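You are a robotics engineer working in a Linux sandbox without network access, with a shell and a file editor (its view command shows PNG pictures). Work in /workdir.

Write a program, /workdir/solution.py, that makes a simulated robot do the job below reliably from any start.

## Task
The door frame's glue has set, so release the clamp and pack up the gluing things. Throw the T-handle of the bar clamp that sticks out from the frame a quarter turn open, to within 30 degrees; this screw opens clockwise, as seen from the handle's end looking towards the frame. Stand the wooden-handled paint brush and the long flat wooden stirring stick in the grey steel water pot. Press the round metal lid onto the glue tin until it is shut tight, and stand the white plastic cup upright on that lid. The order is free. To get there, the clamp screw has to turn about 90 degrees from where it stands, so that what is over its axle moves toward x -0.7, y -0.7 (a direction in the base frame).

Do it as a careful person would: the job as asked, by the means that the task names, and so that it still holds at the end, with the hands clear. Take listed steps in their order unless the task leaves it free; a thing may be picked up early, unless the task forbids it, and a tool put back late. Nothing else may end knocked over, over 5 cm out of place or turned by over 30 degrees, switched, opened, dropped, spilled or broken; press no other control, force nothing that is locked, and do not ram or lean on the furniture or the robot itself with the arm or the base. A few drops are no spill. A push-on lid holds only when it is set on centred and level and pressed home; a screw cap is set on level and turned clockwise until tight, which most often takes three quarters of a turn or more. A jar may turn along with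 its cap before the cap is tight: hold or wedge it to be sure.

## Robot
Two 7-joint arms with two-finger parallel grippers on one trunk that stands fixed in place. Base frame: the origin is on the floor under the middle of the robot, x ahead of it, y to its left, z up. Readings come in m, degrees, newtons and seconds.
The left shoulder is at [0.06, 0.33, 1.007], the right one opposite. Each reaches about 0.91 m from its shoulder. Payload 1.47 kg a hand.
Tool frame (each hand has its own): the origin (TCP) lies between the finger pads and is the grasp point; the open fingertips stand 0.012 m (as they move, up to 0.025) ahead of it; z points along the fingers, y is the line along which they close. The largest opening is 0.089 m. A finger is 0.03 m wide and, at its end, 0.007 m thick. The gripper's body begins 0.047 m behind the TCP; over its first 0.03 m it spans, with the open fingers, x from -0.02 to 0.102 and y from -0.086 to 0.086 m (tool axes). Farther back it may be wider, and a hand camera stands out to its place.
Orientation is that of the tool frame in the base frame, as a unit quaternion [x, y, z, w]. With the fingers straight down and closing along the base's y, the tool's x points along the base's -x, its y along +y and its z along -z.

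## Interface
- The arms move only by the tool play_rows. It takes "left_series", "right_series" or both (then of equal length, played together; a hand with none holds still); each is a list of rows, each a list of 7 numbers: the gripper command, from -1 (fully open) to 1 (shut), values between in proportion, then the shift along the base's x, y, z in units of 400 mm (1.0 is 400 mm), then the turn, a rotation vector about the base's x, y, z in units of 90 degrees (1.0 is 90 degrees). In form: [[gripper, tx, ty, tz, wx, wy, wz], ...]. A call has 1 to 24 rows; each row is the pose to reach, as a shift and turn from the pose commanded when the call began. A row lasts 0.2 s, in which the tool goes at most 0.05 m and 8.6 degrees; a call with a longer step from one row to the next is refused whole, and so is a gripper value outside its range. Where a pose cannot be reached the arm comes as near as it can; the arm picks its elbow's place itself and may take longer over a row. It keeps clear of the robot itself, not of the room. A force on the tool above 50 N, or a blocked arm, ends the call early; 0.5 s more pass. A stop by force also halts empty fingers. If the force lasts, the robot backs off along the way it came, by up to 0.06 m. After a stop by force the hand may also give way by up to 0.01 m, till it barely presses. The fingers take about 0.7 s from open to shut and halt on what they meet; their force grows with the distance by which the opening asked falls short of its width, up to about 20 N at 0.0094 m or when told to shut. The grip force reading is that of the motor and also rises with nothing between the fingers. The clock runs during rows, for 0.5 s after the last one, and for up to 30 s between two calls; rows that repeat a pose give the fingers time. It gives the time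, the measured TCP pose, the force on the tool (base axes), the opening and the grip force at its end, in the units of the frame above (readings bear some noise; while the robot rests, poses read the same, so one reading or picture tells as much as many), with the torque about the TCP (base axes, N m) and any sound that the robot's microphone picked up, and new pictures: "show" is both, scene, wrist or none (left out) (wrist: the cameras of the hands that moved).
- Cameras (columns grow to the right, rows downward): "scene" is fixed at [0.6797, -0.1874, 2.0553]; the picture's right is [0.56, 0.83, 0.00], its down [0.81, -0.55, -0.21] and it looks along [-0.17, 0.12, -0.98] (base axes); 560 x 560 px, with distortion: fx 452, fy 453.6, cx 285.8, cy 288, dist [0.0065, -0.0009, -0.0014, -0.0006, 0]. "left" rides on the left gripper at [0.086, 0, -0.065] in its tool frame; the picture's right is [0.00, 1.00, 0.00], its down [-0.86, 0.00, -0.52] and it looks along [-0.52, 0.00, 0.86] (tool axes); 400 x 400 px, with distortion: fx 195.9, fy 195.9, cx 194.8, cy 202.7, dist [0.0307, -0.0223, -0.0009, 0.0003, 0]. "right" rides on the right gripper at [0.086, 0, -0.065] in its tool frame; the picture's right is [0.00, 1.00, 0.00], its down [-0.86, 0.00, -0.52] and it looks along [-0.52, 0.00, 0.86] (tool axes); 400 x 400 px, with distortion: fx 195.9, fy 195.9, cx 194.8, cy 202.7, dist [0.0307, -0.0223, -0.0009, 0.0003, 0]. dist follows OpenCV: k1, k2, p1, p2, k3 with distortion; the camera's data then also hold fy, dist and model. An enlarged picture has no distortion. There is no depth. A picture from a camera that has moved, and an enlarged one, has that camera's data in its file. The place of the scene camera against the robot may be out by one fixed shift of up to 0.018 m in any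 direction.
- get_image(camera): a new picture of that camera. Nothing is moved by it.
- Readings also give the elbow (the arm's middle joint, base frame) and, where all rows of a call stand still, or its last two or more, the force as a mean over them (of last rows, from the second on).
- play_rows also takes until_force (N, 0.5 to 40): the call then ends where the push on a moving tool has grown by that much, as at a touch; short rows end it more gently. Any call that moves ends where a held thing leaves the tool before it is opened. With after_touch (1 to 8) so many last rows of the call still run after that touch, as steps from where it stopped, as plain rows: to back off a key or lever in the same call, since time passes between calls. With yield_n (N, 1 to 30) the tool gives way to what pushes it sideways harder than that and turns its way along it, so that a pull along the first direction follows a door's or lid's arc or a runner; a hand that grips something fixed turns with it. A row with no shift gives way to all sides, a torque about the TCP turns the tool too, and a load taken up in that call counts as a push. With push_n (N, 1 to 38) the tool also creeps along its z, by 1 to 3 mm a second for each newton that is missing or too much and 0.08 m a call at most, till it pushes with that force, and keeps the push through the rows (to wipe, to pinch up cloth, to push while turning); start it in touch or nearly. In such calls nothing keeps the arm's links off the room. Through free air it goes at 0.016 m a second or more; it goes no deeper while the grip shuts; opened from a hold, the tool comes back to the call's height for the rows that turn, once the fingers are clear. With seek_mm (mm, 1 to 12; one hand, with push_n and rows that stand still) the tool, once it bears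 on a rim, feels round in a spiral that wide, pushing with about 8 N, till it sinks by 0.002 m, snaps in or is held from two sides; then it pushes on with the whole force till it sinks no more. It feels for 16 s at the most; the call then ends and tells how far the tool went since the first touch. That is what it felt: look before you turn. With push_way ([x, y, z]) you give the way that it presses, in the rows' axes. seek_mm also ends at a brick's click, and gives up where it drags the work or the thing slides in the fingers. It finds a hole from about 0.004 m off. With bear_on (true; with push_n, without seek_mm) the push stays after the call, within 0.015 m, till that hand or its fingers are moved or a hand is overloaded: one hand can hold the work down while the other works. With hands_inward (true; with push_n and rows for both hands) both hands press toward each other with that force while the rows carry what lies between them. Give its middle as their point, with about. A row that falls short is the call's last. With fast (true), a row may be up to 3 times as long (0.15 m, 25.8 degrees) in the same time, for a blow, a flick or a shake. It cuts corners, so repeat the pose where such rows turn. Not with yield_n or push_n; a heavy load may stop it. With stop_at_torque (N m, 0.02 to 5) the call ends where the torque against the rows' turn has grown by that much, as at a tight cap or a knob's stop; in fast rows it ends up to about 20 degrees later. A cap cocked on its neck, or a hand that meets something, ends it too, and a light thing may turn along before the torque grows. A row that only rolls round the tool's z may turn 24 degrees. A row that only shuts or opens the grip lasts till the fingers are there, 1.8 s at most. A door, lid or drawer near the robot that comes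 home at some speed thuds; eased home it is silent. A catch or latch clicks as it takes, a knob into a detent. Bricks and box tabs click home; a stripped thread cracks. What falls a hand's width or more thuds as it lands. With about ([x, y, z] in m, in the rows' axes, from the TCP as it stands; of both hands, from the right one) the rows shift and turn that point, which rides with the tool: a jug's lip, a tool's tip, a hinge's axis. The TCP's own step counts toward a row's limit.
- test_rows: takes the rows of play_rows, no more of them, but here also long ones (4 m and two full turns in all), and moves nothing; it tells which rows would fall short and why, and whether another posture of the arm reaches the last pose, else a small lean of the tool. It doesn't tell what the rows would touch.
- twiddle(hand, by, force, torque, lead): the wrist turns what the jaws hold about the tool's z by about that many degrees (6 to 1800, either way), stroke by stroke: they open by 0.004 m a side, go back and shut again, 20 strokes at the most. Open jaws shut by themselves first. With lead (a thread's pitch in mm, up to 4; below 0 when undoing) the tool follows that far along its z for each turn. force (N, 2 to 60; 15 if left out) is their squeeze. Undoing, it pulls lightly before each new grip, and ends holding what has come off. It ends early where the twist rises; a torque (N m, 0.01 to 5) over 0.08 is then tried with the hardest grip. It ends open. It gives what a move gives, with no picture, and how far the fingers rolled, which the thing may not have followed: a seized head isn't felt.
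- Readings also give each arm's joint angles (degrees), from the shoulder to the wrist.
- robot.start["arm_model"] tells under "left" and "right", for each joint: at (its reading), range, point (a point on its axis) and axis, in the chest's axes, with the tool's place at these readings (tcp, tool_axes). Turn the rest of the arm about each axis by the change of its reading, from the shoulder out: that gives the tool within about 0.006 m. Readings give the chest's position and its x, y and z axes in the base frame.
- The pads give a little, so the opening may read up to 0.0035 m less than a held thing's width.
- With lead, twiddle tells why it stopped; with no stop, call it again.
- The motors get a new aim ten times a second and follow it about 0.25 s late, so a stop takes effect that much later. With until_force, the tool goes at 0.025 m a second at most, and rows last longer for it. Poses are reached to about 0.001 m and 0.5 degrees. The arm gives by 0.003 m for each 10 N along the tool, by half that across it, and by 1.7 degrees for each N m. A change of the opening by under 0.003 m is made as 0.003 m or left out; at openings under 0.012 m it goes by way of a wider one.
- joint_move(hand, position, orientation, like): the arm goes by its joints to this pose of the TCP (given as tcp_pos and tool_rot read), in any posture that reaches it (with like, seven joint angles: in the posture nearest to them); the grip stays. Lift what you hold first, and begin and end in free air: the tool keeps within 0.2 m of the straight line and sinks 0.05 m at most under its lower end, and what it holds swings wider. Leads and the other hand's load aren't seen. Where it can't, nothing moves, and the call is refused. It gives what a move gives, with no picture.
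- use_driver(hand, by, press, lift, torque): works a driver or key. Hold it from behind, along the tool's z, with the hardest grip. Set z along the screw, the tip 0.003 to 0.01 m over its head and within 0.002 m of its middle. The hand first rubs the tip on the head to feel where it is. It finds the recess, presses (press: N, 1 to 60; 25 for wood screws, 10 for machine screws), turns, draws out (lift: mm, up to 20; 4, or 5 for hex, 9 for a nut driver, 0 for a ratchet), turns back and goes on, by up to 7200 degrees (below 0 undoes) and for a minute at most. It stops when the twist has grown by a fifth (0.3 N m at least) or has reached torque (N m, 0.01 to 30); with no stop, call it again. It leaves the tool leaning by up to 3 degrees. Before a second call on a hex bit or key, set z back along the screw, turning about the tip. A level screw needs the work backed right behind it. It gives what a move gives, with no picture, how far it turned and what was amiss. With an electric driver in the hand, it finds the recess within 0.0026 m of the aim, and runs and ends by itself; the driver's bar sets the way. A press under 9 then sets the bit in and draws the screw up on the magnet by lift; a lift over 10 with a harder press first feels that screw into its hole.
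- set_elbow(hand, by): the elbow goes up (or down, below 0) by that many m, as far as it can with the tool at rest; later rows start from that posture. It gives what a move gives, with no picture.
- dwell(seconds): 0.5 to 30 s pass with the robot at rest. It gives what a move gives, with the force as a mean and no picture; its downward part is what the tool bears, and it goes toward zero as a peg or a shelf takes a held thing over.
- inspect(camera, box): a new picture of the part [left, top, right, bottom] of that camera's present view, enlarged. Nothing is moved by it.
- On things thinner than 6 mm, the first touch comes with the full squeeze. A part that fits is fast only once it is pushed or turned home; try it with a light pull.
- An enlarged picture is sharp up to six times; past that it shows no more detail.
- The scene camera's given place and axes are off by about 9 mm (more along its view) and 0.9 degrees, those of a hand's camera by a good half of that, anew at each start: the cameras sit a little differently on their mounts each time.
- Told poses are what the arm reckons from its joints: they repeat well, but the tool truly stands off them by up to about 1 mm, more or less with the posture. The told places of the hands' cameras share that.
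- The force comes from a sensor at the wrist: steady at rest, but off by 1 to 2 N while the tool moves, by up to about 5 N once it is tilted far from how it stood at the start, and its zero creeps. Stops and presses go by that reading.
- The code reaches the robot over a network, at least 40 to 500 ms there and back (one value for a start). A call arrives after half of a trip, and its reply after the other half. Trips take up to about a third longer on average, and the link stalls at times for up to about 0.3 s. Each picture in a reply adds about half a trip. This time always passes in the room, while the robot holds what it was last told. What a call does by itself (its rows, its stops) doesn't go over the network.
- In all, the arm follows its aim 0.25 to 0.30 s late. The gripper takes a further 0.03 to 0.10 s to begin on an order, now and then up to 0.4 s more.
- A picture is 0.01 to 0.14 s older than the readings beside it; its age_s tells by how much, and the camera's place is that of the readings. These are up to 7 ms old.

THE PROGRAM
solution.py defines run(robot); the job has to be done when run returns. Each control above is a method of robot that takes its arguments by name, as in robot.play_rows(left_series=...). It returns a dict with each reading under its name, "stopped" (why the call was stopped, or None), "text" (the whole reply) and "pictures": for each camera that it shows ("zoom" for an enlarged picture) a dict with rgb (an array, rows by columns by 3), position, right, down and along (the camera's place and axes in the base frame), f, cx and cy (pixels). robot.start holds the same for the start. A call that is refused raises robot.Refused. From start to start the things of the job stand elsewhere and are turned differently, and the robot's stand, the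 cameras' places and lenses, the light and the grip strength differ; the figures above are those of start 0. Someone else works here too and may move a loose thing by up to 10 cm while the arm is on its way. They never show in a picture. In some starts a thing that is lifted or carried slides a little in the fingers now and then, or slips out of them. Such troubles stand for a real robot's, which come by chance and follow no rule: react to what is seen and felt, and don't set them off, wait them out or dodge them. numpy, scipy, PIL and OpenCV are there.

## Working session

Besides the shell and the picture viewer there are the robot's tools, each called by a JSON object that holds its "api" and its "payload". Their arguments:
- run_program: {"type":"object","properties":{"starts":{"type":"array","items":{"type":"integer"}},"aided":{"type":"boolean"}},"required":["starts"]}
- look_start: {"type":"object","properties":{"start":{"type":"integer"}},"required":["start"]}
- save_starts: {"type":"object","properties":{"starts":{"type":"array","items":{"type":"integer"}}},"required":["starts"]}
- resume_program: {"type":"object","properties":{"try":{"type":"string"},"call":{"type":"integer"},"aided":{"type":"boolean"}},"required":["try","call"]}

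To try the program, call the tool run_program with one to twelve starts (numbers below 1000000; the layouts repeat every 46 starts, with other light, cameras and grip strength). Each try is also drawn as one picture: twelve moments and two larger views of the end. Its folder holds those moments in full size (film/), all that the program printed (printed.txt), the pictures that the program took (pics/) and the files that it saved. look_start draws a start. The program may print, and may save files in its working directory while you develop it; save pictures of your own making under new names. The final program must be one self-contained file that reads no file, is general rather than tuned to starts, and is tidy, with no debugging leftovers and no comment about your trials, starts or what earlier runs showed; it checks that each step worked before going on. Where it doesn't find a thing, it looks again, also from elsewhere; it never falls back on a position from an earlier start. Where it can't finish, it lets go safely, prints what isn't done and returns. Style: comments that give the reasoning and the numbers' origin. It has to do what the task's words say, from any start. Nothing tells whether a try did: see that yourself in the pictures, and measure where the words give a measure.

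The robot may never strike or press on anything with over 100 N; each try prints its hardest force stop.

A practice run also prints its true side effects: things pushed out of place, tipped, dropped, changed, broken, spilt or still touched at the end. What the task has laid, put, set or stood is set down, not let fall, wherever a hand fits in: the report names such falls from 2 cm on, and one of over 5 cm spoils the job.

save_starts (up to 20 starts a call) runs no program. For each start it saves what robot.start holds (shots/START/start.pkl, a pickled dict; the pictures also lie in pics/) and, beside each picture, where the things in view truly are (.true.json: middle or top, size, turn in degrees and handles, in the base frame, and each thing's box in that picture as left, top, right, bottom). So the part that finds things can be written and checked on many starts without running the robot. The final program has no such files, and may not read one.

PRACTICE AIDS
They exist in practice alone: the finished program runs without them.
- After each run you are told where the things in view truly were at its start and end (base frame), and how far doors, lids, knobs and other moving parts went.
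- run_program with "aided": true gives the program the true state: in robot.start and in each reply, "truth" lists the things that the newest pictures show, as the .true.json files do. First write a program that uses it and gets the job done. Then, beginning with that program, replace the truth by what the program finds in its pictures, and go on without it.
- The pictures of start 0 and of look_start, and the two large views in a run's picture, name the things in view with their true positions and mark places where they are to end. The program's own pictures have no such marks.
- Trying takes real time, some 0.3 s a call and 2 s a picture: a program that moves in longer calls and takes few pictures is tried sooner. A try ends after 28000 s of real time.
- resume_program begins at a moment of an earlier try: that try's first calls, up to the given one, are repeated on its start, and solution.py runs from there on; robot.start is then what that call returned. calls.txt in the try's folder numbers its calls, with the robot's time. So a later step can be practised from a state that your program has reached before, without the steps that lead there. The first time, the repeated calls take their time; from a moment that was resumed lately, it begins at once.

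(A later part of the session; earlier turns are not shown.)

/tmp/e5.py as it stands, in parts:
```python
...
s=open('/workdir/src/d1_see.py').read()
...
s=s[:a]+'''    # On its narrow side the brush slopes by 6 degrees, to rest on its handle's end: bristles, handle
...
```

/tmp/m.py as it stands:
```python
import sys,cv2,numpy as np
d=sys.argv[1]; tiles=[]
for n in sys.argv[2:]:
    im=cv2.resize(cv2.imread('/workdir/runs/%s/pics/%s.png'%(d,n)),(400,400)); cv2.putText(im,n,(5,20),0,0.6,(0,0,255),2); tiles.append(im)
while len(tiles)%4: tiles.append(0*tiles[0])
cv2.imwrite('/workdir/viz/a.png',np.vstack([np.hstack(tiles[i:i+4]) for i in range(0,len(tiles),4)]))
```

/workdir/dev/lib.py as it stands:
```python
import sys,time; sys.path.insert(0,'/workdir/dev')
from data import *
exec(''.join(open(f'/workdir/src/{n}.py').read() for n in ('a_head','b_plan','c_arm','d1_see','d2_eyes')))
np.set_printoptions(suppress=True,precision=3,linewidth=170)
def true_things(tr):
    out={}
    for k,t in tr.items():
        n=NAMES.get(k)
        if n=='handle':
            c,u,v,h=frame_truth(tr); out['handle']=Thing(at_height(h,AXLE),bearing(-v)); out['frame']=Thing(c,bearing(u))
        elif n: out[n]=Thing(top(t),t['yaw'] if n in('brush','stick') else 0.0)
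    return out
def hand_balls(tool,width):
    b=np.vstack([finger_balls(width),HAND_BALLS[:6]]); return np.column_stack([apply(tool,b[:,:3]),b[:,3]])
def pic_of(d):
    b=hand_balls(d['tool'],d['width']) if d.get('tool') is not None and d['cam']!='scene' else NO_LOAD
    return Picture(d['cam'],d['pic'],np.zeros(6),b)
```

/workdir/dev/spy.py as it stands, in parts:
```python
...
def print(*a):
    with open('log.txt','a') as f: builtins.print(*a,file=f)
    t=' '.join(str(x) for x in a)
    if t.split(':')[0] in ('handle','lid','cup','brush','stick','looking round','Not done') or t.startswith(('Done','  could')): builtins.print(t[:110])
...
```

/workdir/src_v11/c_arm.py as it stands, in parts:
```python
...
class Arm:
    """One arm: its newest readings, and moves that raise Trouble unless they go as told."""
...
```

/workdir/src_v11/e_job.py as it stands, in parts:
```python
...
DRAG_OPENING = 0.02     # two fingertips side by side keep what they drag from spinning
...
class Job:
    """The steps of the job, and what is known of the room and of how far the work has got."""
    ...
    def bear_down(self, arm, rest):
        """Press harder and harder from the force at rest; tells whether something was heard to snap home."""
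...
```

View /workdir/viz/a.png

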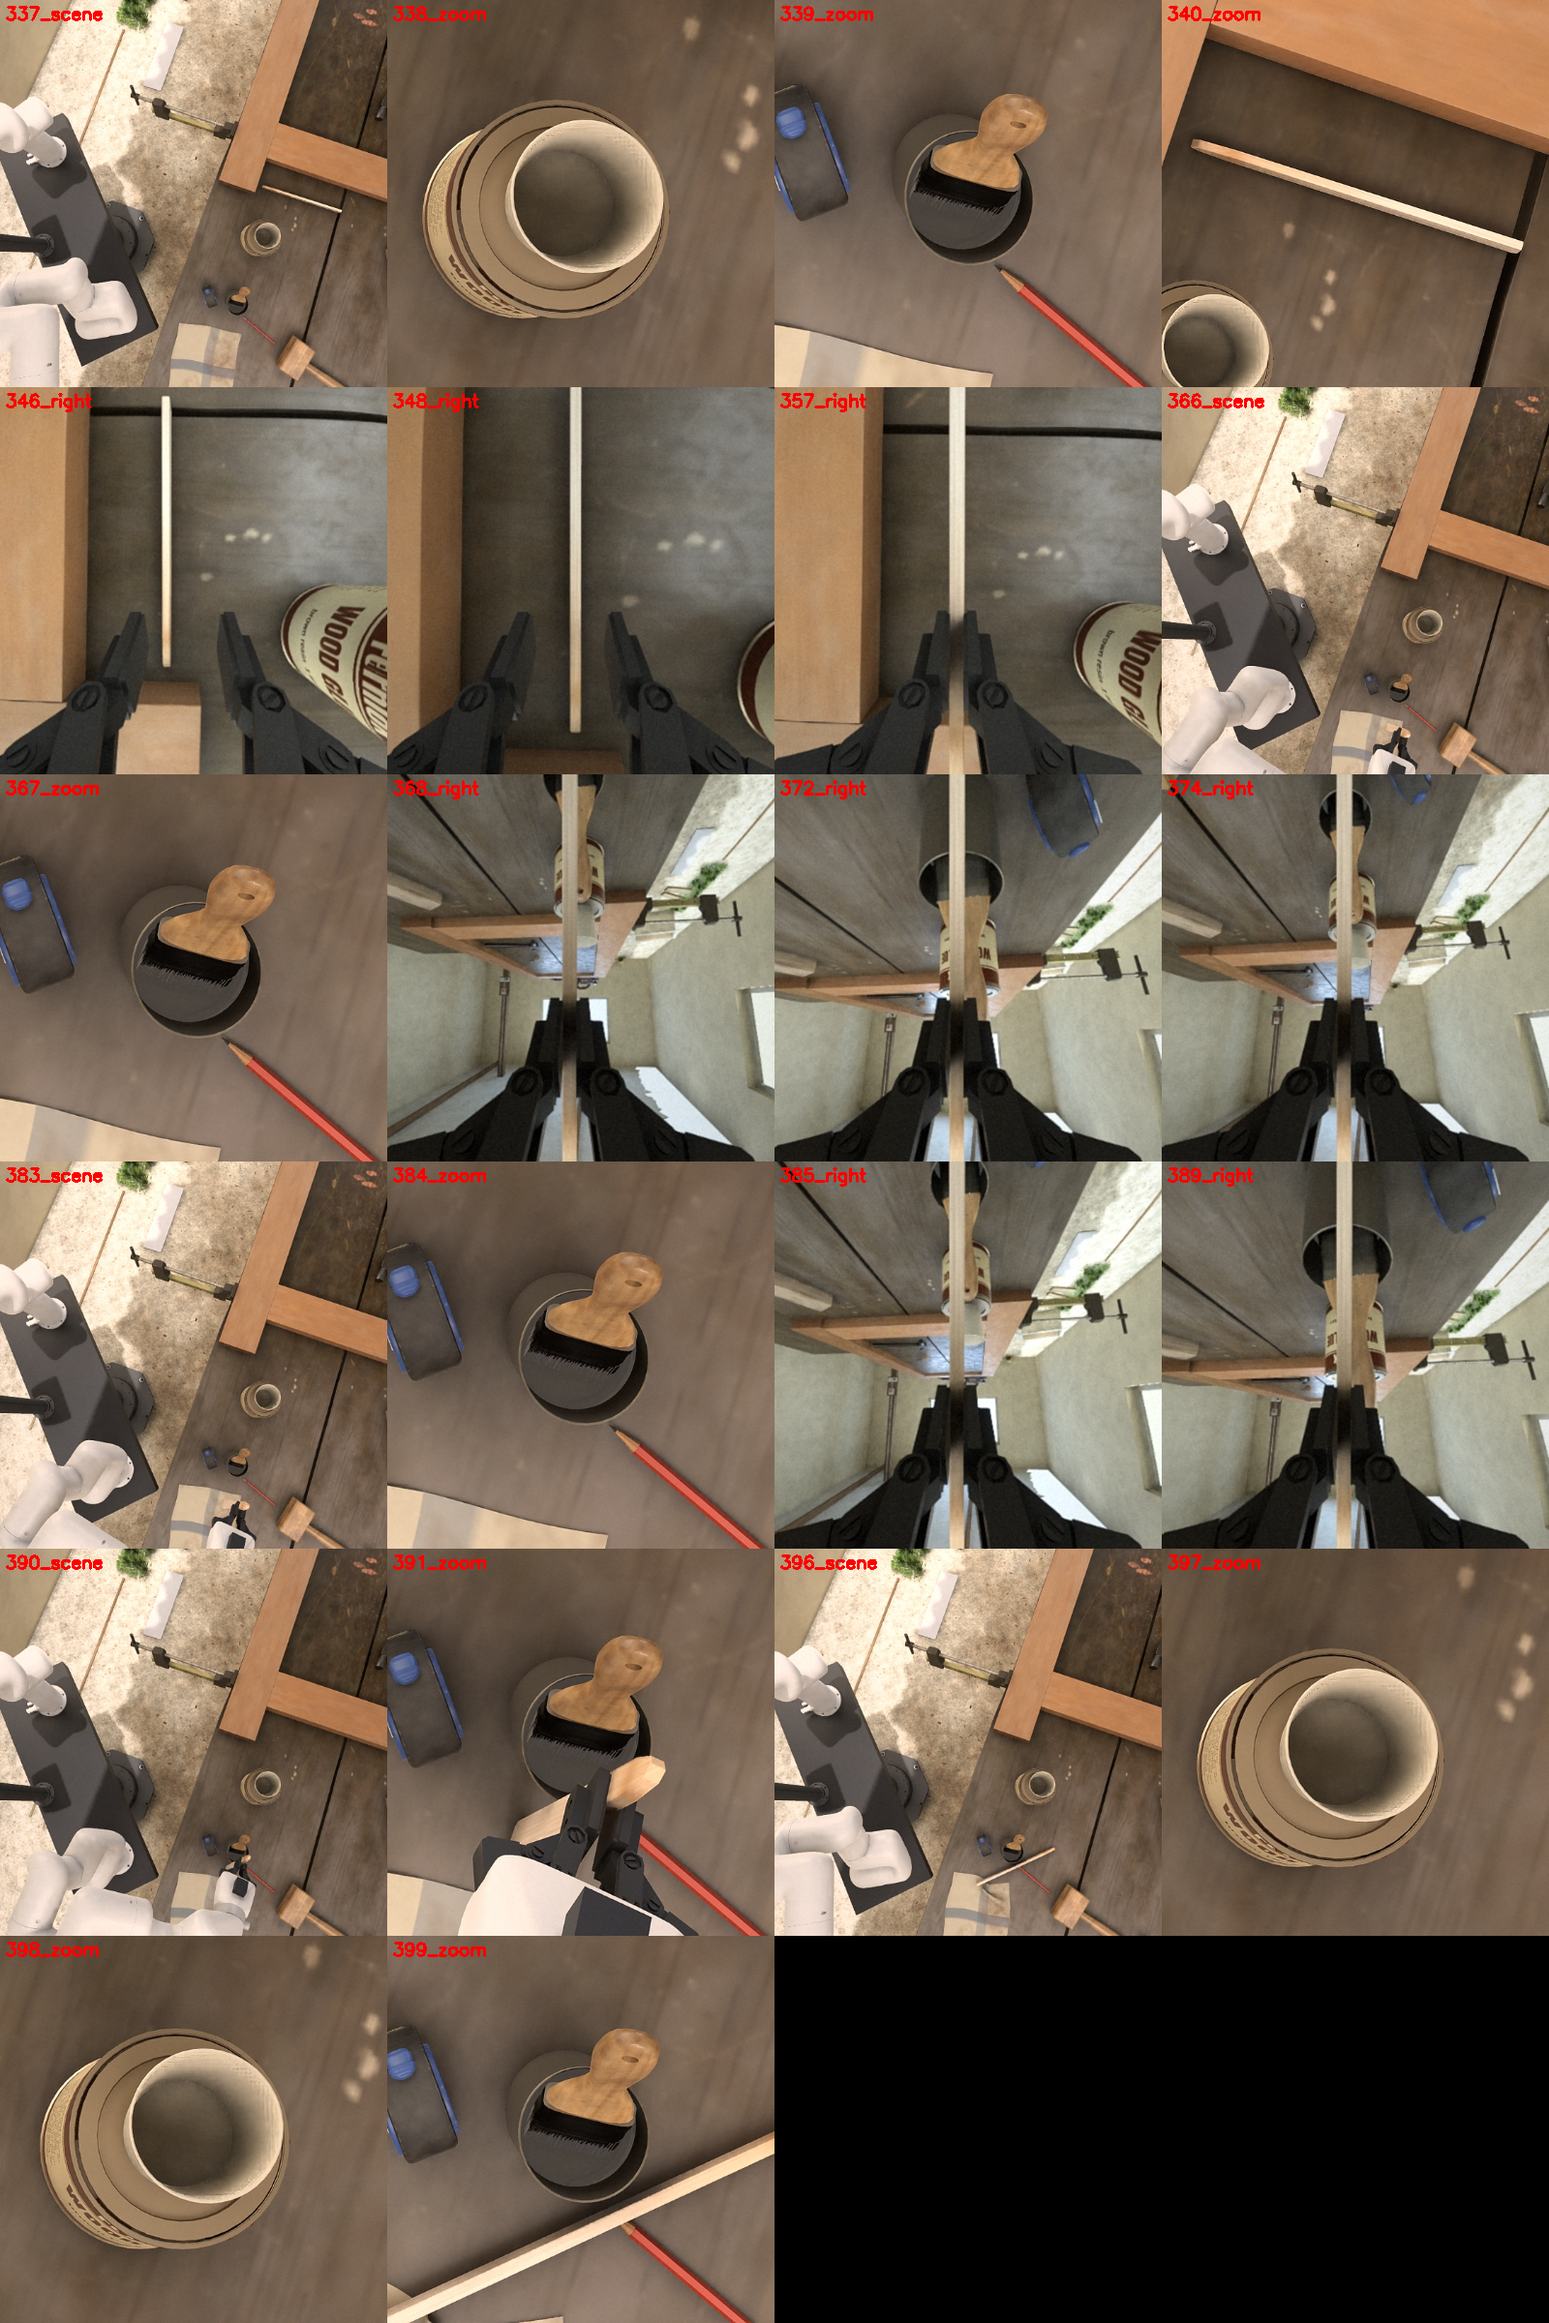

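```bash
cd /workdir; cat src/b_plan.py; cat src/c_arm.py
```

```text
# ------------------------------------------------------------------------- models for planning

@dataclass
class Solid:
    """An upright prism from the floor to its top; in plan, a rectangle grown by a radius."""
    centre: np.ndarray
    top: float
    radius: float = 0.0
    azimuth: float = 0.0
    halves: tuple = (0.0, 0.0)

    def distance(self, points):
        x, y = points[..., 0] - self.centre[0], points[..., 1] - self.centre[1]
        cos, sin, _ = flat(self.azimuth)
        along = np.maximum(np.abs(x * cos + y * sin) - self.halves[0], 0.0)
        across = np.maximum(np.abs(y * cos - x * sin) - self.halves[1], 0.0)
        side = np.maximum(np.hypot(along, across) - self.radius, 0.0)
        return np.hypot(side, np.maximum(points[..., 2] - self.top, 0.0))


NO_LOAD = np.zeros((0, 4))
LINK_RADII = [0.07, 0.06, 0.06, 0.06, 0.06, 0.05, 0.05]     # elbow, four along the forearm, two at the wrist
# Balls (x, y, z, radius in the tool frame) that cover the gripper's body, camera and flange, sized
# from the robot's specification and its outline in the scene camera.
HAND_BALLS = np.array([
    [0, 0, -0.067, 0.022], [0, 0.03, -0.067, 0.022], [0, -0.03, -0.067, 0.022],
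    [0, 0.02, -0.115, 0.038], [0, -0.02, -0.115, 0.038], [-0.03, 0, -0.1, 0.032],
    [0.085, 0, -0.076, 0.028], [0.055, 0, -0.1, 0.028],
    [0, 0, -0.165, 0.042], [0, 0, -0.21, 0.042], [0, 0, -0.25, 0.048]])


def finger_balls(opening):
    """Balls that cover both fingers, from the tips back to the knuckles."""
    tip, pad = tip_ahead(opening), opening / 2
    one = np.array([[0.009, pad + 0.004, tip - 0.006, 0.007], [-0.009, pad + 0.004, tip - 0.006, 0.007],
                    [0, pad + 0.006, tip - 0.025, 0.015], [0, pad + 0.018, tip - 0.048, 0.017],
                    [0, 0.041 + 0.32 * opening, -0.047, 0.018]])
    return np.vstack([one, one * [1, -1, 1, 1]])


class Chain:
    """One arm's kinematics, from the model that the robot tells.  Works on stacks of postures."""
    LEVER = 0.25        # a turn of the tool weighs as much as its shift at about the hand's length

    def __init__(self, start, side):
        model = start["arm_model"][side]
        chest = pose(np.array(start["chest position"]), np.array(start["chest axes"]).T)
        self.told_at = np.array(model["at"])
        self.low, self.high = np.array(model["range"]).T
        self.points = apply(chest, np.array(model["point"]))
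        self.axes = unit(np.array(model["axis"]) @ chest[:3, :3].T)
        self.tool = chest @ pose(np.array(model["tcp"]), np.array(model["tool_axes"]).T)
        self.shoulder = self.points[0]

    def forward(self, posture):
        """The tool's pose, and each joint's place and axis."""
        change = np.radians(posture - self.told_at)[..., None, None]
        axes, shift = np.eye(3) + 0 * change[..., 0, :, :], 0 * posture[..., :3]
        joint_places, joint_axes = [], []
        for joint, (point, axis) in enumerate(zip(self.points, self.axes)):
            joint_places.append(axes @ point + shift)
            joint_axes.append(axes @ axis)
            cross, angle = np.cross(np.eye(3), axis), change[..., joint, :, :]
            axes = axes @ (np.eye(3) + np.sin(angle) * cross + (1 - np.cos(angle)) * (cross @ cross))
            shift = joint_places[-1] - axes @ point
        return pose(shift, axes) @ self.tool, np.stack(joint_places, -2), np.stack(joint_axes, -2)

    def solve(self, posture, goal, rounds, pull):
        """Damped least squares toward the goal poses; gives the postures and what they miss by.

        Like the robot's own controller it takes the least joint motion, with a pull that
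        untwists the upper arm (third joint) and so keeps the elbow up.
        """
        for count in range(rounds + 1):
            tool, places, axes = self.forward(posture)
            swing = Rotation.from_matrix(goal[:, :3, :3] @ np.swapaxes(tool[:, :3, :3], 1, 2))
            miss = np.hstack([goal[:, :3, 3] - tool[:, :3, 3], self.LEVER * swing.as_rotvec()])
            if count == rounds:
                return posture, np.linalg.norm(miss, axis=1)
            rates = np.concatenate([np.cross(axes, tool[:, None, :3, 3] - places), self.LEVER * axes], 2)
            wish = np.zeros_like(posture)
            wish[:, 2] = -pull * np.radians(posture[:, 2]) * (count < rounds - 2)
            miss -= np.einsum("nj,njk->nk", wish, rates)
            normal = np.swapaxes(rates, 1, 2) @ rates + 1e-4 * np.eye(6)
            step = np.degrees(wish + (rates @ np.linalg.solve(normal, miss[..., None]))[..., 0])
            posture = posture + step / np.maximum(np.abs(step).max(1, keepdims=True) / 25.0, 1.0)

    def postures_for(self, goals):
        """Elbow-up postures that reach the poses, with the index of the pose that each is for."""
        wrists = np.array([[0, 70], [0, -50], [90, 70], [-90, 70], [175, 70]])      # joints 5 and 6
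        index = np.repeat(np.arange(len(goals)), len(wrists))
        goals = goals[index]
        outward = goals[:, :3, 3] - self.LEVER * goals[:, :3, 2] - self.shoulder
        seeds = np.tile([0.0, 10.0, 0.0, 70.0, 0.0, 0.0, 0.0], (len(goals), 1))
        seeds[:, 0] = np.degrees(np.arctan2(outward[:, 1], outward[:, 0])) * self.axes[0, 2]
        seeds[:, 4:6] = np.tile(wrists, (len(goals) // len(wrists), 1))
        postures, miss = self.solve(seeds, goals, 24, 0.3)
        postures = wrap(postures)
        good = np.flatnonzero((miss < 0.001) & (self.leeway(postures) > 5.0))
        # Several seeds end in the same posture: keep one of each.
        kinds = np.column_stack([index[good], np.round(postures[good] / 20.0)])
        good = good[np.unique(kinds, axis=0, return_index=True)[1]]
        return postures[good], index[good]

    def leeway(self, posture):
        """Degrees to the nearest joint limit.  The elbow is straight at 23; 33 counts as a limit."""
        margin = np.minimum(posture - self.low, self.high - posture).min(-1)
        return np.minimum(margin, posture[..., 3] - 33.0)

    def balls(self, posture, opening, load=NO_LOAD):
        """Centres and radii of balls that cover elbow, forearm, wrist, hand, fingers and load."""
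        tool, places, axes = self.forward(posture)
        elbow, wrist, roll = places[..., 3:4, :], places[..., 5:6, :], axes[..., 4:5, :]
        forearm = unit(roll * np.sum(roll * (elbow - wrist), -1, keepdims=True))
        balls = np.vstack([HAND_BALLS, finger_balls(opening), load])
        centres = [elbow, wrist + forearm * np.array([[0.08], [0.16], [0.24], [0.31]]),
                   wrist + axes[..., 5:6, :] * np.array([[0.04], [-0.04]]), apply(tool, balls[:, :3])]
        return np.concatenate(centres, -2), np.concatenate([LINK_RADII, balls[:, 3]])

    def clearance(self, posture, solids, opening, load=NO_LOAD, touched=()):
        """The narrowest gap between the moving arm and the room, or its own trunk and upper arm.

        Fingers and load may meet the solids that are named as touched.
        """
        centres, radii = self.balls(posture, opening, load)
        elbow, hand, fingers = centres[..., :1, :], len(LINK_RADII), len(LINK_RADII) + len(HAND_BALLS)
        gap = np.full(posture.shape[:-1], 1.0)
        for name, solid in solids.items():
            end = fingers if name in touched else None
            gap = np.minimum(gap, (solid.distance(centres[..., :end, :]) - radii[:end]).min(-1))
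        trunk = Solid(self.shoulder, self.shoulder[2], 0.01)
        gap = np.minimum(gap, (trunk.distance(centres[..., 1:, :]) - radii[1:]).min(-1) - 0.075)
        for share in (0.35, 0.7, 1.0):
            middle = self.shoulder + share * (elbow - self.shoulder)
            own = np.linalg.norm(centres[..., hand:, :] - middle, axis=-1) - radii[hand:]
            gap = np.minimum(gap, own.min(-1) - 0.08)
        return gap


@dataclass
class Way:
    """One way to do a piece of work: tool poses that are joined by straight moves."""
    poses: list
    cost: float = 0.0
    load: np.ndarray = field(default_factory=lambda: NO_LOAD)     # balls in the tool frame
    note: object = None             # whatever the step needs to know about this way
    arm: object = None              # filled in by the planner, like the posture at the first pose
    posture: np.ndarray = None


def rate_ways(arm, ways, solids, opening, touched=(), posture=None):
    """The ways that this arm can go, cheapest first; each pays for tight gaps and joint limits.

    All ways have the same number of poses and the same load.  With a posture given they all begin
    from it, else from any posture that reaches their first pose.
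    """
    chain, paths = arm.chain, np.array([way.poses for way in ways])
    if posture is None:
        starts, index = chain.postures_for(paths[:, 0])
    else:
        starts, index = np.tile(posture, (len(ways), 1)), np.arange(len(ways))
    now, gap, leeway = starts, np.ones(len(starts)), np.full(len(starts), 90.0)
    haste = np.zeros(len(starts))
    path = [paths[:, 0]]
    for leg in range(1, paths.shape[1]):
        path += between(paths[:, leg - 1], paths[:, leg], 0.03, 12.0)
    for goals in path:
        if not len(index):
            return []
        new, miss = chain.solve(now, goals[index], 3, 0.02)
        haste = np.maximum(haste, np.abs(new - now).max(1))
        leeway = np.minimum(leeway, chain.leeway(new))
        gap = np.minimum(gap, chain.clearance(new, solids, opening, ways[0].load, touched))
        # A joint that has to swing over 30 degrees in one short step is at a singular posture.
        good = (miss < 0.002) & (leeway > 5.0) & (gap > 0.003) & (haste < 30.0)
        starts, index, now = starts[good], index[good], new[good]
        gap, leeway, haste = gap[good], leeway[good], haste[good]
    costs = (4.0 * np.maximum(1 - gap / 0.04, 0) ** 2 + 3.0 * np.maximum(1 - leeway / 35.0, 0) ** 2
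             + np.maximum(haste / 15.0 - 1, 0) + np.abs(starts - arm.posture).sum(1) / 600.0)
    rated = [replace(ways[i], cost=ways[i].cost + cost, arm=arm, posture=start)
             for i, cost, start in zip(index, costs, starts)]
    return sorted(rated, key=lambda way: way.cost)


def hazard(tracks, solids):
    """How far a load travels, for tracks of its points (routes x steps x points x 3).

    A stretch counts the more, the worse it would be to lose the load there: high up, past the
    bench's edge, or within 0.1 m of being over some other thing.
    """
    middles = tracks[:, 1:].mean(2)
    room = np.min([solid.distance(middles * [1, 1, 0]) for name, solid in solids.items() if name != "bench"], 0)
    outside = (solids["bench"].distance(tracks[:, 1:] * [1, 1, 0]) > 0).mean(2)
    weights = 1.0 + 10.0 * (middles[..., 2] - BENCH) + 40.0 * np.maximum(0.1 - room, 0) + 10.0 * outside
    return (weights * np.linalg.norm(np.diff(tracks, axis=1), axis=-1).mean(2)).sum(1)


def joint_route(arm, goal, solids):
    """Postures that lead to the goal on straight joint moves, well clear of the room.

    The direct move is tried first, then detours with the shoulder, elbow and wrist bent otherwise.
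    With a load, the route is then varied again and again to make it a safer way to carry.
    """
    chain, start, chance = arm.chain, arm.posture, np.random.default_rng(0)
    ends = chain.clearance(np.array([start, goal]), solids, arm.opening, arm.load)
    shares = np.linspace(0.0, 1.0, 13)[1:, None]

    def bends(count, spread):
        return spread * chance.normal(size=(count, 2, 7)) * [15, 15, 0, 20, 15, 25, 15]

    def best_of(vias):
        """The cheapest clear route by any of these pairs of postures, or None."""
        routes = np.array([[start, *pair, goal] for pair in vias])
        samples = (routes[:, :-1, None] + shares * np.diff(routes, axis=1)[:, :, None]).reshape(len(vias), -1, 7)
        # 4 cm are asked for; near its ends a route need only be as clear as the ends themselves.
        off = [np.abs(samples - end).max(-1) for end in (start, goal)]
        asked = np.minimum(0.04, np.minimum(*(gap - 0.003 + 0.001 * far for gap, far in zip(ends, off))))
        gaps = chain.clearance(samples, solids, arm.opening, arm.load)
        clear, costs = (gaps >= asked).all(1), np.linalg.norm(np.diff(routes, axis=1), axis=2).sum(1) / 200.0
        if len(arm.load):       # it may hang a little otherwise than is thought, so twice that gap is welcome
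            costs += hazard(apply(chain.forward(samples)[0], arm.load[:, :3]), solids)
            costs += 30.0 * np.maximum(0.08 - gaps, 0).mean(1)
        return vias[clear][costs[clear].argmin()] if clear.any() else None

    best = best_of(np.linspace(start, goal, 4)[None, 1:3])
    if best is not None and not len(arm.load):
        return [goal]
    for spread, count in ((0.5, 60), (1.0, 120), (1.6, 200)):
        if best is None:
            along = np.sort(chance.uniform(-0.3, 1.3, size=(count, 2, 1)).clip(0, 1), axis=1)
            vias = start + along * (goal - start) + bends(count, spread) + spread * np.array([0, -20, 0, 0, 0, 0, 0])
            best = best_of(vias.clip(chain.low + 8, chain.high - 25))
    if best is None:
        return None
    for spread in np.geomspace(1.0, 0.2, 8) if len(arm.load) else ():
        vias = best + bends(80, spread)
        best = best_of(np.concatenate([[best], vias[(chain.leeway(vias) > 15.0).all(1)]]))
    return [*best, goal]


# ------------------------------------------------------------------------------ moving an arm

class Arm:
    """One arm: its newest readings, and moves that raise Trouble unless they go as told."""

    def __init__(self, robot, side):
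        self.robot, self.side, self.chain = robot, side, Chain(robot.start, side)
        self.read(robot.start)
        self.aim, self.opening = self.pose, FULL_OPEN      # what was last commanded
        self.load = NO_LOAD
        self.taken = None       # while it carries something: the way to put that back
        self.parked = False

    def read(self, reply):
        def reading(name):
            return np.array(reply[f"{self.side}_{name}"])
        self.pose = pose(reading("tcp_pos"), Rotation.from_quat(reading("tool_rot")).as_matrix())
        self.posture, self.force = reading("joint angles"), reading("ft_force")
        self.width, self.text = float(reading("gripper_width")), reply["text"]

    @property
    def place(self):
        return self.pose[:3, 3]

    def holds(self):
        """Whether something keeps the fingers from shutting as told; empty ones get there to 0.3 mm."""
        return self.width > self.opening + 0.0012

    def rows(self, poses):
        """Poses as the robot's rows: shifts in units of 0.4 m and turns in units of 90 degrees."""
        poses = np.array(poses)
        shifts = (poses[:, :3, 3] - self.aim[:3, 3]) / 0.4
        turns = Rotation.from_matrix(poses[:, :3, :3] @ self.aim[:3, :3].T).as_rotvec(degrees=True) / 90
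        grip = np.full(len(poses), 1.0 - 2.0 * self.opening / FULL_OPEN)
        return {f"{self.side}_series": np.column_stack([grip, shifts, turns]).tolist()}

    def play(self, poses, retries=3, **options):
        """Play the poses, 24 to a call.  Tells whether a touch that was asked for ended them."""
        self.parked = False
        for first in range(0, len(poses), 24):
            chunk = poses[first:first + 24]
            try:
                reply = self.robot.play_rows(**self.rows(chunk), **options)
            except self.robot.Refused as refusal:
                raise Trouble(f"{self.side} arm: {refusal}") from None
            self.read(reply)
            stopped = reply["stopped"] or ("a pose was out of reach" if "out of reach" in self.text else "")
            self.aim = self.pose if stopped else chunk[-1]      # the robot goes on from where it got
            if "as much as was asked" in stopped:
                return True
            if "left the tool" in stopped and not self.taken and retries:
                # Fingertips that rest on a thing can pass for a grip; nothing has been lost.
                nearest = first + np.argmin([np.abs(each - self.pose).sum() for each in chunk])
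                return self.play(self.path([poses[nearest]], 0.02) + poses[nearest + 1:], retries - 1, **options)
            if stopped:
                raise Trouble(f"{self.side} arm: {stopped}")
        return False

    def path(self, goals, step):
        """Rows' poses through the goals; they turn by 7.5 degrees at most, where 8.6 are allowed."""
        poses = [self.aim]
        for goal in goals:
            poses += between(poses[-1], goal, step, 7.5)
        return poses[1:]

    def can_go(self, goals):
        """The robot's own word on whether it reaches these poses, one after the other."""
        self.aim = self.pose
        try:
            return not goals or "fall short" not in self.robot.test_rows(**self.rows(goals))["text"]
        except self.robot.Refused:
            return False

    def move(self, *goals, step=0.04):
        """Straight moves through free air.  There the reading is the truer place to start from."""
        self.aim = self.pose
        self.play(self.path(goals, step) + [goals[-1]])

    def push(self, *goals, step=0.005):
        """Slow moves in contact, where the arm gives and its aim lies beyond the reading."""
        self.play(self.path(goals, step) + [goals[-1]] * 2)

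    def feel(self, goal, force, step=0.004):
        """Creep toward the goal; tells whether the tool met something on the way."""
        self.aim = self.pose
        return self.play(self.path([goal], step), until_force=force)

    def grip(self, opening):
        """Set the fingers; the second row gives them time to settle."""
        self.opening = opening
        self.play([self.aim] * 2)

    def jump(self, line, like):
        """Go to the line's end by a joint move; tells whether the robot agreed to it."""
        try:
            reply = self.robot.joint_move(
                hand=self.side, position=line[-1][:3, 3].tolist(), like=like.tolist(),
                orientation=Rotation.from_matrix(line[-1][:3, :3]).as_quat().tolist())
        except self.robot.Refused:
            return False
        self.read(reply)
        self.aim, self.parked = self.pose, False
        if reply["stopped"]:
            raise Trouble(f"{self.side} arm: {reply['stopped']}")
        return True

    def lead(self, line):
        """Lead the tool along the line at 0.15 m a second or less; tells whether the robot agreed to it."""
        agreed = self.can_go(line)
        if agreed:
            self.move(*line, step=0.03)
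        return agreed

    def swing(self, posture, goal):
        """Change to the posture in pieces, so that the tool keeps to the planned line.

        A joint move is quick, but would fling a thing that slips; so a load is led if it can be.
        The robot then picks the elbow's place itself, which a joint move on the spot puts right.
        """
        pieces = int(np.abs(posture - self.posture)[:7 if self.taken else 6].max() / 65.0) + 1
        for like in np.linspace(self.posture, posture, pieces + 1)[1:]:
            line = list(self.chain.forward(np.linspace(self.posture, like, 13)[1:])[0])
            if goal is not None and np.allclose(like, posture):
                line[-1] = goal
            if self.taken and self.lead(line):
                if np.abs(like - self.posture).max() > 15.0:
                    self.jump(line, like)
            elif not (self.jump(line, like) or self.lead(line)):
                raise NoRoute(f"the {self.side} arm cannot change to that posture")

    def travel(self, posture, solids, goal=None):
        """Go to the posture (and exactly to the tool pose, if one is given) around the solids."""
        route = joint_route(self, posture, solids)
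        if route is None:
            raise NoRoute(f"no clear route for the {self.side} arm")
        for via in route[:-1]:
            self.swing(via, None)
        self.swing(posture, goal)
```

```bash
cd /workdir; cat runs/055_start1123/printed.txt; ls runs/055_start1123; sed -n 95,175p runs/055_start1123/calls.txt | tr '\n' ';'; echo; ls runs/055_start1123/pics | grep png | tr '\n' ' '; cat dev/t33.py | head -40; cat runs/055_start1123/pics/009_scene.json
```

```text
lid: right arm: stopped in row 3 (right hand): the force on the tool passed its limit at 52 N (the readings are from after the stop); the commanded pose is now the measured one
calls.txt
film
film.png
pics
printed.txt
solution.py
95 117.7 s play_rows;96 119.3 s play_rows;97 121.0 s play_rows;98 121.2 s get_image;99 123.2 s play_rows;100 124.4 s joint_move;101 126.4 s joint_move;102 128.8 s joint_move;103 128.9 s test_rows;104 129.1 s get_image;105 129.3 s inspect;106 129.6 s get_image;107 129.8 s inspect;108 131.6 s play_rows;109 134.1 s play_rows;110 135.5 s play_rows;111 136.8 s play_rows;112 140.8 s play_rows;113 141.9 s play_rows;114 143.7 s play_rows;115 144.9 s play_rows;116 146.8 s play_rows;117 148.1 s play_rows;118 149.4 s play_rows;119 150.6 s joint_move;120 152.1 s joint_move;121 153.5 s joint_move;122 153.6 s test_rows;123 153.8 s get_image;124 155.2 s play_rows;125 155.3 s get_image;126 156.5 s play_rows;127 157.8 s play_rows;128 159.3 s play_rows;129 162.0 s play_rows;130 163.5 s play_rows;131 163.6 s get_image;132 164.8 s joint_move;133 164.9 s test_rows;134 165.0 s get_image;135 166.4 s play_rows;136 166.6 s get_image;137 167.8 s play_rows;138 169.2 s play_rows;139 171.0 s play_rows;140 172.2 s play_rows;141 173.5 s play_rows;142 174.8 s play_rows;143 176.0 s play_rows;144 177.3 s play_rows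;145 178.5 s play_rows;146 179.8 s play_rows;147 181.2 s play_rows;148 183.0 s play_rows;149 184.2 s play_rows;150 186.1 s play_rows;151 187.3 s play_rows;152 189.1 s play_rows;153 190.2 s play_rows;154 191.7 s play_rows;155 193.6 s play_rows;156 196.4 s joint_move;157 198.7 s joint_move;158 198.8 s get_image;159 199.4 s inspect;160 199.7 s inspect;161 200.4 s inspect;162 201.6 s inspect;163 202.2 s inspect;164 204.6 s joint_move;165 207.4 s joint_move;166 207.6 s test_rows;167 207.7 s get_image;168 209.9 s play_rows;169 210.0 s get_image;170 211.2 s play_rows;171 212.2 s play_rows;172 213.9 s play_rows;173 215.1 s play_rows;174 216.4 s play_rows;175 217.7 s play_rows;
000_left.png 000_right.png 000_scene.png 009_scene.png 010_zoom.png 011_zoom.png 012_zoom.png 013_zoom.png 014_zoom.png 015_zoom.png 016_zoom.png 020_right.png 021_zoom.png 025_right.png 026_zoom.png 027_zoom.png 030_right.png 031_zoom.png 033_right.png 035_zoom.png 036_zoom.png 037_zoom.png 039_right.png 040_zoom.png 041_zoom.png 042_zoom.png 043_zoom.png 044_right.png 048_scene.png 049_zoom.png 050_scene.png 051_zoom.png 052_zoom.png 053_zoom.png 054_zoom.png 055_zoom.png 056_zoom.png 064_right.png 065_scene.png 066_zoom.png 073_right.png 074_scene.png 075_zoom.png 080_scene.png 081_zoom.png 082_zoom.png 083_zoom.png 084_zoom.png 085_zoom.png 086_zoom.png 093_right.png 095_right.png 103_right.png 106_right.png 108_right.png 115_right.png 122_scene.png 123_zoom.png 124_scene.png 125_zoom.png 144_right.png 146_right.png 153_right.png 156_right.png 158_right.png 183_scene.png 184_zoom.png 185_zoom.png 186_zoom.png 187_zoom.png 188_zoom.png 192_right.png 195_right.png 266_scene.png 267_zoom.png 268_zoom.png 269_zoom.png 270_zoom.png 271_zoom.png 276_right.png 278_right.png 283_right.png 285_right.png 290_scene.png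 291_zoom.png 297_right.png 298_zoom.png 304_scene.png 305_zoom.png 306_zoom.png 307_zoom.png 308_zoom.png 309_zoom.png 310_zoom.png 315_right.png 317_right.png 326_right.png 335_scene.png 336_zoom.png 337_right.png 341_right.png 342_scene.png 343_zoom.png 349_scene.png 350_zoom.png 351_zoom.png 352_zoom.png 353_zoom.png 354_zoom.png 360_right.png 362_right.png 371_right.png 379_scene.png 380_zoom.png 381_right.png 385_right.png 386_scene.png 387_zoom.png 393_scene.png 394_zoom.png 395_zoom.png 396_zoom.png 397_zoom.png import sys; sys.path.insert(0,'/workdir/dev')
from lib import *
import json,cv2
def pic(f):
    d=json.load(open(f[:-4]+'.json')); d['rgb']=cv2.cvtColor(cv2.imread(f),cv2.COLOR_BGR2RGB); return d
class R:
    def inspect(s,camera,box): raise KeyError
def eyes_for(s):
    st,tr=load(s); e=Eyes(None,[]); e.things.update(true_things(tr)); e.enlarge=lambda p,*a:p; return e
if __name__=='__main__':
    d=pic('runs/047_start1078/pics/333_scene.png'); print(d.keys())
    e=eyes_for(1078%46); p=Picture('scene',d,np.zeros(6)); e.find('frame',p); print(e.things['frame'])
    c,r=e.region('stick')
    for g in e.sweep('stick',p,c,r): print(g.place,g.azimuth,[round(p.fit_lying(sh,g)[1],2) for sh in outlines('stick',g)],[round(p.fit_stick(sh,g)[1],2) for sh in outlines('stick',g)])
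    print(e.find('stick',p),e.things['stick'])
    d=P('runs/049_start531/L318_scene_picture_survey.pkl'); e=eyes_for(531%46); p=Picture('scene',d['pic'],d['mounts']['scene'])
    print(e.find('stick',p),e.find('stick',p,(e.region('stick')[0]+0.55*e.things['frame'].along,0.3)),e.things['stick'])
{"position": [0.5425, -0.0932, 2.1049], "right": [0.5298, 0.8481, 0.0], "down": [0.8446, -0.5276, -0.0911], "along": [-0.0772, 0.0482, -0.9958], "f": 467.9, "cx": 285.8, "cy": 288.0, "fy": 469.6, "dist": [0.0065, -0.0009, -0.0014, -0.0006, 0], "model": "radial", "age_s": 0.111}
```

```bash
cd /workdir; python3 /tmp/m.py 055_start1123 146_right 153_right 156_right 158_right 184_zoom 185_zoom 186_zoom 192_right 195_right 267_zoom 268_zoom 269_zoom; sed -n 170,245p runs/055_start1123/calls.txt | tr '\n' ';'; cat dev/spy.py; cat dev/x_preset.py; cat dev/build.py
```

```text
170 211.2 s play_rows;171 212.2 s play_rows;172 213.9 s play_rows;173 215.1 s play_rows;174 216.4 s play_rows;175 217.7 s play_rows;176 218.9 s play_rows;177 220.2 s play_rows;178 221.4 s play_rows;179 222.7 s play_rows;180 224.5 s play_rows;181 225.8 s play_rows;182 227.0 s play_rows;183 228.3 s play_rows;184 229.6 s play_rows;185 231.6 s play_rows;186 232.9 s play_rows;187 234.5 s play_rows;188 238.5 s play_rows;189 239.8 s play_rows;190 241.1 s play_rows;191 242.3 s play_rows;192 243.6 s play_rows;193 244.8 s play_rows;194 246.6 s play_rows;195 247.9 s play_rows;196 249.1 s play_rows;197 250.4 s play_rows;198 251.6 s play_rows;199 252.9 s play_rows;200 254.8 s play_rows;201 256.1 s play_rows;202 257.4 s play_rows;203 258.6 s play_rows;204 259.9 s play_rows;205 261.2 s play_rows;206 262.4 s play_rows;207 263.7 s play_rows;208 265.0 s play_rows;209 266.2 s play_rows;210 267.5 s play_rows;211 268.8 s play_rows;212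 270.0 s play_rows;213 272.7 s play_rows;214 275.4 s play_rows;215 276.7 s play_rows;216 281.1 s play_rows;217 282.4 s play_rows;218 283.7 s play_rows;219 285.0 s play_rows;220 286.2 s play_rows;221 288.0 s play_rows;222 289.3 s play_rows;223 290.5 s play_rows;224 291.8 s play_rows;225 293.1 s play_rows;226 294.3 s play_rows;227 295.6 s play_rows;228 297.7 s play_rows;229 299.0 s play_rows;230 300.4 s play_rows;231 303.2 s joint_move;232 306.0 s joint_move;233 306.1 s get_image;234 306.7 s inspect;235 307.0 s inspect;236 307.8 s inspect;237 308.9 s inspect;238 309.6 s inspect;239 312.9 s play_rows;240 314.8 s joint_move;241 316.8 s joint_move;242 316.9 s test_rows;243 317.0 s get_image;244 318.6 s play_rows;245 318.7 s get_image;
import pickle, builtins, time as _time
np.set_printoptions(suppress=True,precision=4,linewidth=170)
_log=[]
def print(*a):
    with open('log.txt','a') as f: builtins.print(*a,file=f)
    t=' '.join(str(x) for x in a)
    if t.split(':')[0] in ('handle','lid','cup','brush','stick','looking round','Not done') or t.startswith(('Done','  could')): builtins.print(t[:110])
_NAMES={'paint brush':'brush','stirring stick':'stick','brush water pot':'pot','glue tin':'tin','tin lid':'lid','glue cup':'cup','clamp screw':'handle'}
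class Spy:
    """dev only: logs what the truth says after each call"""
    def __init__(s,robot):
        s._r=robot; s.start=robot.start; s.Refused=robot.Refused; s.last={}; s.n=0; s.tool=None; s.w=0.089; s.gf=0; s.raw={}; s.job=None; s.q=None
    def __getattr__(s,name):
        f=getattr(s._r,name)
        def call(**kw):
            s.n+=1
            try: r=f(**kw)
            except s.Refused as e:
                print('  #%d %s REFUSED %s'%(s.n,name,str(e)[:200])); raise
            if 'right_tcp_pos' in r:
                s.tool=pose(np.array(r['right_tcp_pos']),Rotation.from_quat(r['right_tool_rot']).as_matrix()); s.w=r['right_gripper_width']; s.gf=r['right_grip_force']; s.q=r['right_joint angles']
            if name in('play_rows','joint_move','test_rows','dwell'):
                ex=[l[:170] for l in r['text'].split('\n') if not l.startswith(('left_','right_','chest','time','every row','truth')) and 'joints allow' not in l and 'changed by as much' not in l]
                if ex: print('  #%d %s'%(s.n,name),ex)
            for t in r.get('truth',[]) if s.tool is not None else []:
                n=t['name']; s.raw[n]=t; c=np.array(t['centre'],float); rel=s.tool[:3,:3].T@(c-s.tool[:3,3])
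                if n in s.last and n not in('wooden wedge','clamp screw','clamp jaw','packing block'):
                    d=np.linalg.norm(c-s.last[n][0]); dr=np.linalg.norm(rel-s.last[n][1])
                    if d>0.003 and dr>0.003 and (s.last[n][2]>=s.n-4 or s.gf<3):
                        print('  #%d(%d) MOVED'%(s.n,s.last[n][2]),n,s.last[n][0],'->',c,'rel',s.last[n][1].round(3),'->',rel.round(3),'tilt',t.get('tilt'),'yaw',t.get('yaw'),'w',s.w)
                s.last[n]=(c,rel,s.n)
            if name in('get_image','inspect'):
                cam=kw['camera']; import sys as _s
                tag='_'.join(_s._getframe(k).f_code.co_name.strip('<>') for k in (2,3))
                pickle.dump(dict(pic=r['pictures']['zoom' if name=='inspect' else cam],all=dict(s.raw),cam=cam,tag=tag,tool=s.tool,width=s.w,q=s.q,mounts=s.job.eyes.mounts,things=dict((k,(v.place,v.azimuth)) for k,v in s.job.things.items())),open('L%03d_%s%s_%s.pkl'%(s.n,cam,'Z'*(name=='inspect'),tag),'wb'))
            return r
        return call
_confirm=Eyes.confirm
def _c(s,name,picture,guesses):
    ok=_confirm(s,name,picture,guesses); spy=s.robot; t={_NAMES.get(k):v for k,v in spy.raw.items()}
    if not ok: print('    #%d %s %s not seen'%(spy.n,picture.camera,name)); return ok
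    th=s.things[name]; k='handle' if name=='frame' else name
    if k in t:
        t=t[k]; az=t.get('yaw',0) if name in RODS else 0
        if k=='handle':
            ax=unit(np.array(t['axis'],float)); p=np.array(t['pivot'])-.0365*ax; az=bearing(ax)
            if name=='frame': p=at_height(p+.4115*ax-.197*np.cross(UP,ax),FRAME); az+=90
        else: p=at_height(t['centre'],t['foot_top_z'][1])
        e=(th.place-p)*1000
        print('    #%d %s %s err %.1f %.1f %.1f az %.1f s %.2f%s'%(spy.n,picture.camera,name,e@flat(az),e@flat(az+90),e[2],wrap(th.azimuth-az),ok,' WRONG' if np.abs(e).max()>(6 if s.mounts['right'].any() else 60) else ''))
    else: print('    #%d %s %s at'%(spy.n,picture.camera,name),th.place,round(th.azimuth,1))
    return ok
Eyes.confirm=_c
_bar=Eyes.bar_angle
def _b(s,arm):
    a=_bar(s,arm); print('    bar',a,arm.side,'true',s.robot.raw.get('clamp screw',{}).get('now')); return a
Eyes.bar_angle=_b
_st=Eyes.stands
def _s(s,name,*a):
    r=_st(s,name,*a); print("    stands",name,r if name in s.robot.job.done else "True(na) %s"%r); return r
Eyes.stands=_s
_ih=Eyes.in_hand
def _i(s,arm,name,held,end):
    r=_ih(s,arm,name,held,end); t={_NAMES.get(k):v for k,v in s.robot.raw.items()}.get(name)
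    print('    held',name,'changed' if r is not held else 'same','prior',(arm.pose@held)[:3,3],'new',(arm.pose@r)[:3,3],'true',t and t['centre'],'w',arm.width); return r
Eyes.in_hand=_i
_sv=Job.survey
def _v(s): _sv(s); print('survey',sorted(s.done),sorted(s.unseen))
Job.survey=_v
_dr=Job.drag
def _d(s,name,*a): print('stroke',name); return _dr(s,name,*a)
Job.drag=_d
_bg=Job.begin
def _g(s,*a,**k):
    w=_bg(s,*a,**k); print('    begin side ',w.arm.side,w.note,round(w.cost,2),'off %.0f'%np.abs(w.arm.posture-w.posture).max()); return w
Job.begin=_g
_la=Job.lay_rod_anew
def _l(s,name,*a): print('RELAY',name); return _la(s,name,*a)
Job.lay_rod_anew=_l
_cb=Job.calibrate
def _k(s):
    _cb(s); print('survey hidden',[(h.centre[:2].round(3),np.round(h.halves,3),h.top) for h in s.hidden_clutter])
Job.calibrate=_k
_init=Job.__init__
def _j(s,robot): _init(s,robot); robot.job=s
Job.__init__=_j
_run=run
def run(robot):
    try: _run(Spy(robot))
    except Exception:
        import traceback; print(traceback.format_exc()); raise
_ST=__ST__
_run2=run
def run(robot):
    for k,v in _ST.items(): robot.start.setdefault(k,v)
    _run2(robot)
_init2=Job.__init__
def _j2(s,robot):
    _init2(s,robot); s.things.update({k:Thing(np.array(p),a) for k,(p,a) in __TH__.items()}); s.done|={'handle','lid','cup','brush'}
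    s.pot_side=s.things['brush'].azimuth; s.before['brush']=None
Job.__init__=_j2
_st3=Eyes.stands
Eyes.stands=lambda s,name,*a: True if name=='brush' else _st3(s,name,*a)
import sys,glob
# usage: build.py [extra dev files...]  -> solution.py
parts=sorted(glob.glob('/workdir/src/*.py'))
only=[a[1:] for a in sys.argv[1:] if a.startswith('+')]
if only: parts=[p for p in parts if p.split('/')[-1][0] in only[0]]
parts+=[a for a in sys.argv[1:] if not a.startswith('+')]
open('/workdir/solution.py','w').write(''.join(open(p).read() for p in parts))
```

View /workdir/viz/a.png

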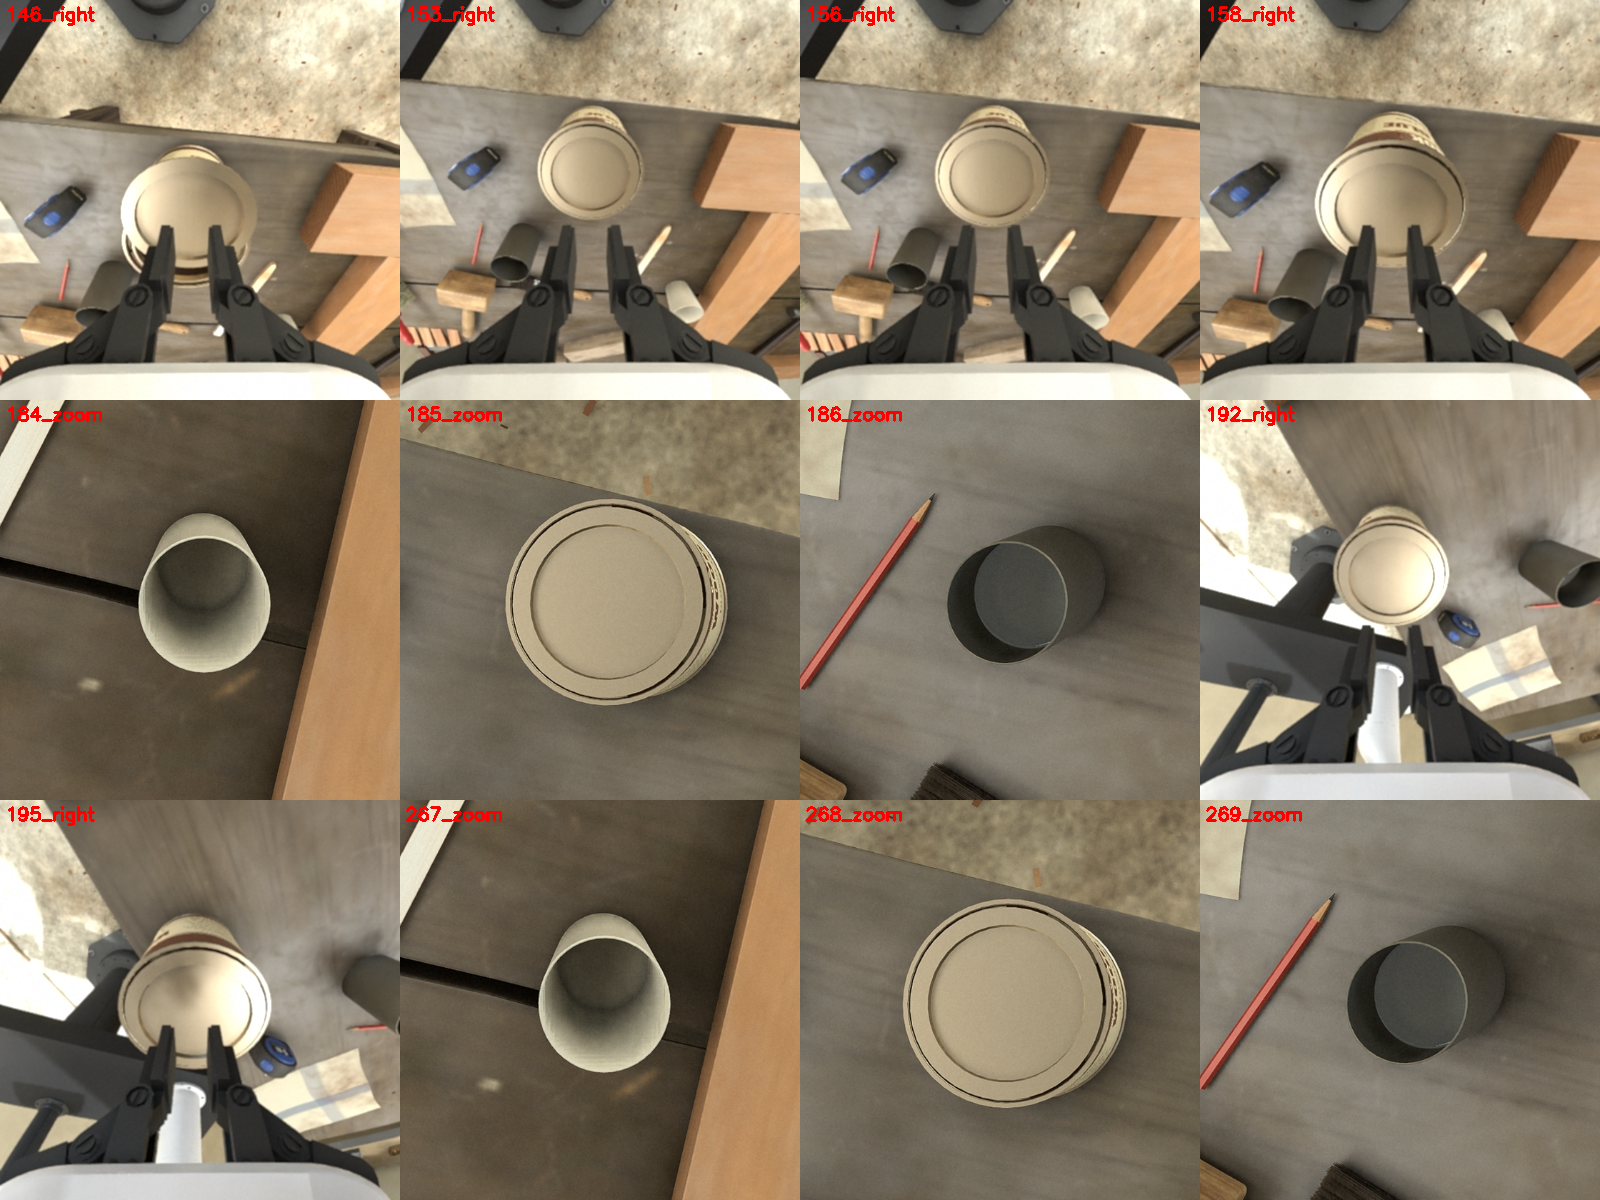

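```bash
cd /workdir; cat > /tmp/r1.py <<'EOF'

def run(robot):
    import pickle
    np.set_printoptions(suppress=True,precision=4,linewidth=170)
    st=robot.start
    def show(r):
        print(np.array(r['right_tcp_pos']),r['right_ft_force'],r['right_gripper_width'],[l[:120] for l in r['text'].split('\n') if not l.startswith(('left_','right_','chest','time','every row','truth'))])
    show(st)
    class A(Arm):
        def __init__(s): s.robot=robot; s.side='right'; s.read(st); s.aim=s.pose; s.opening=DRAG_OPENING; s.taken=None
        def read(s,r): Arm.read(s,r); show(r)
    a=A(); rest=a.force*[1,1,0]
    try: print(Job.bear_down(None,a,rest))
    except Trouble as t: print(t)
    r=robot.get_image(camera='right')
    for t in r.get('truth',[]):
        if 'tin' in t['name']: print(t)
EOF
python3 dev/build.py /tmp/r1.py
```

```text
(no output)
```

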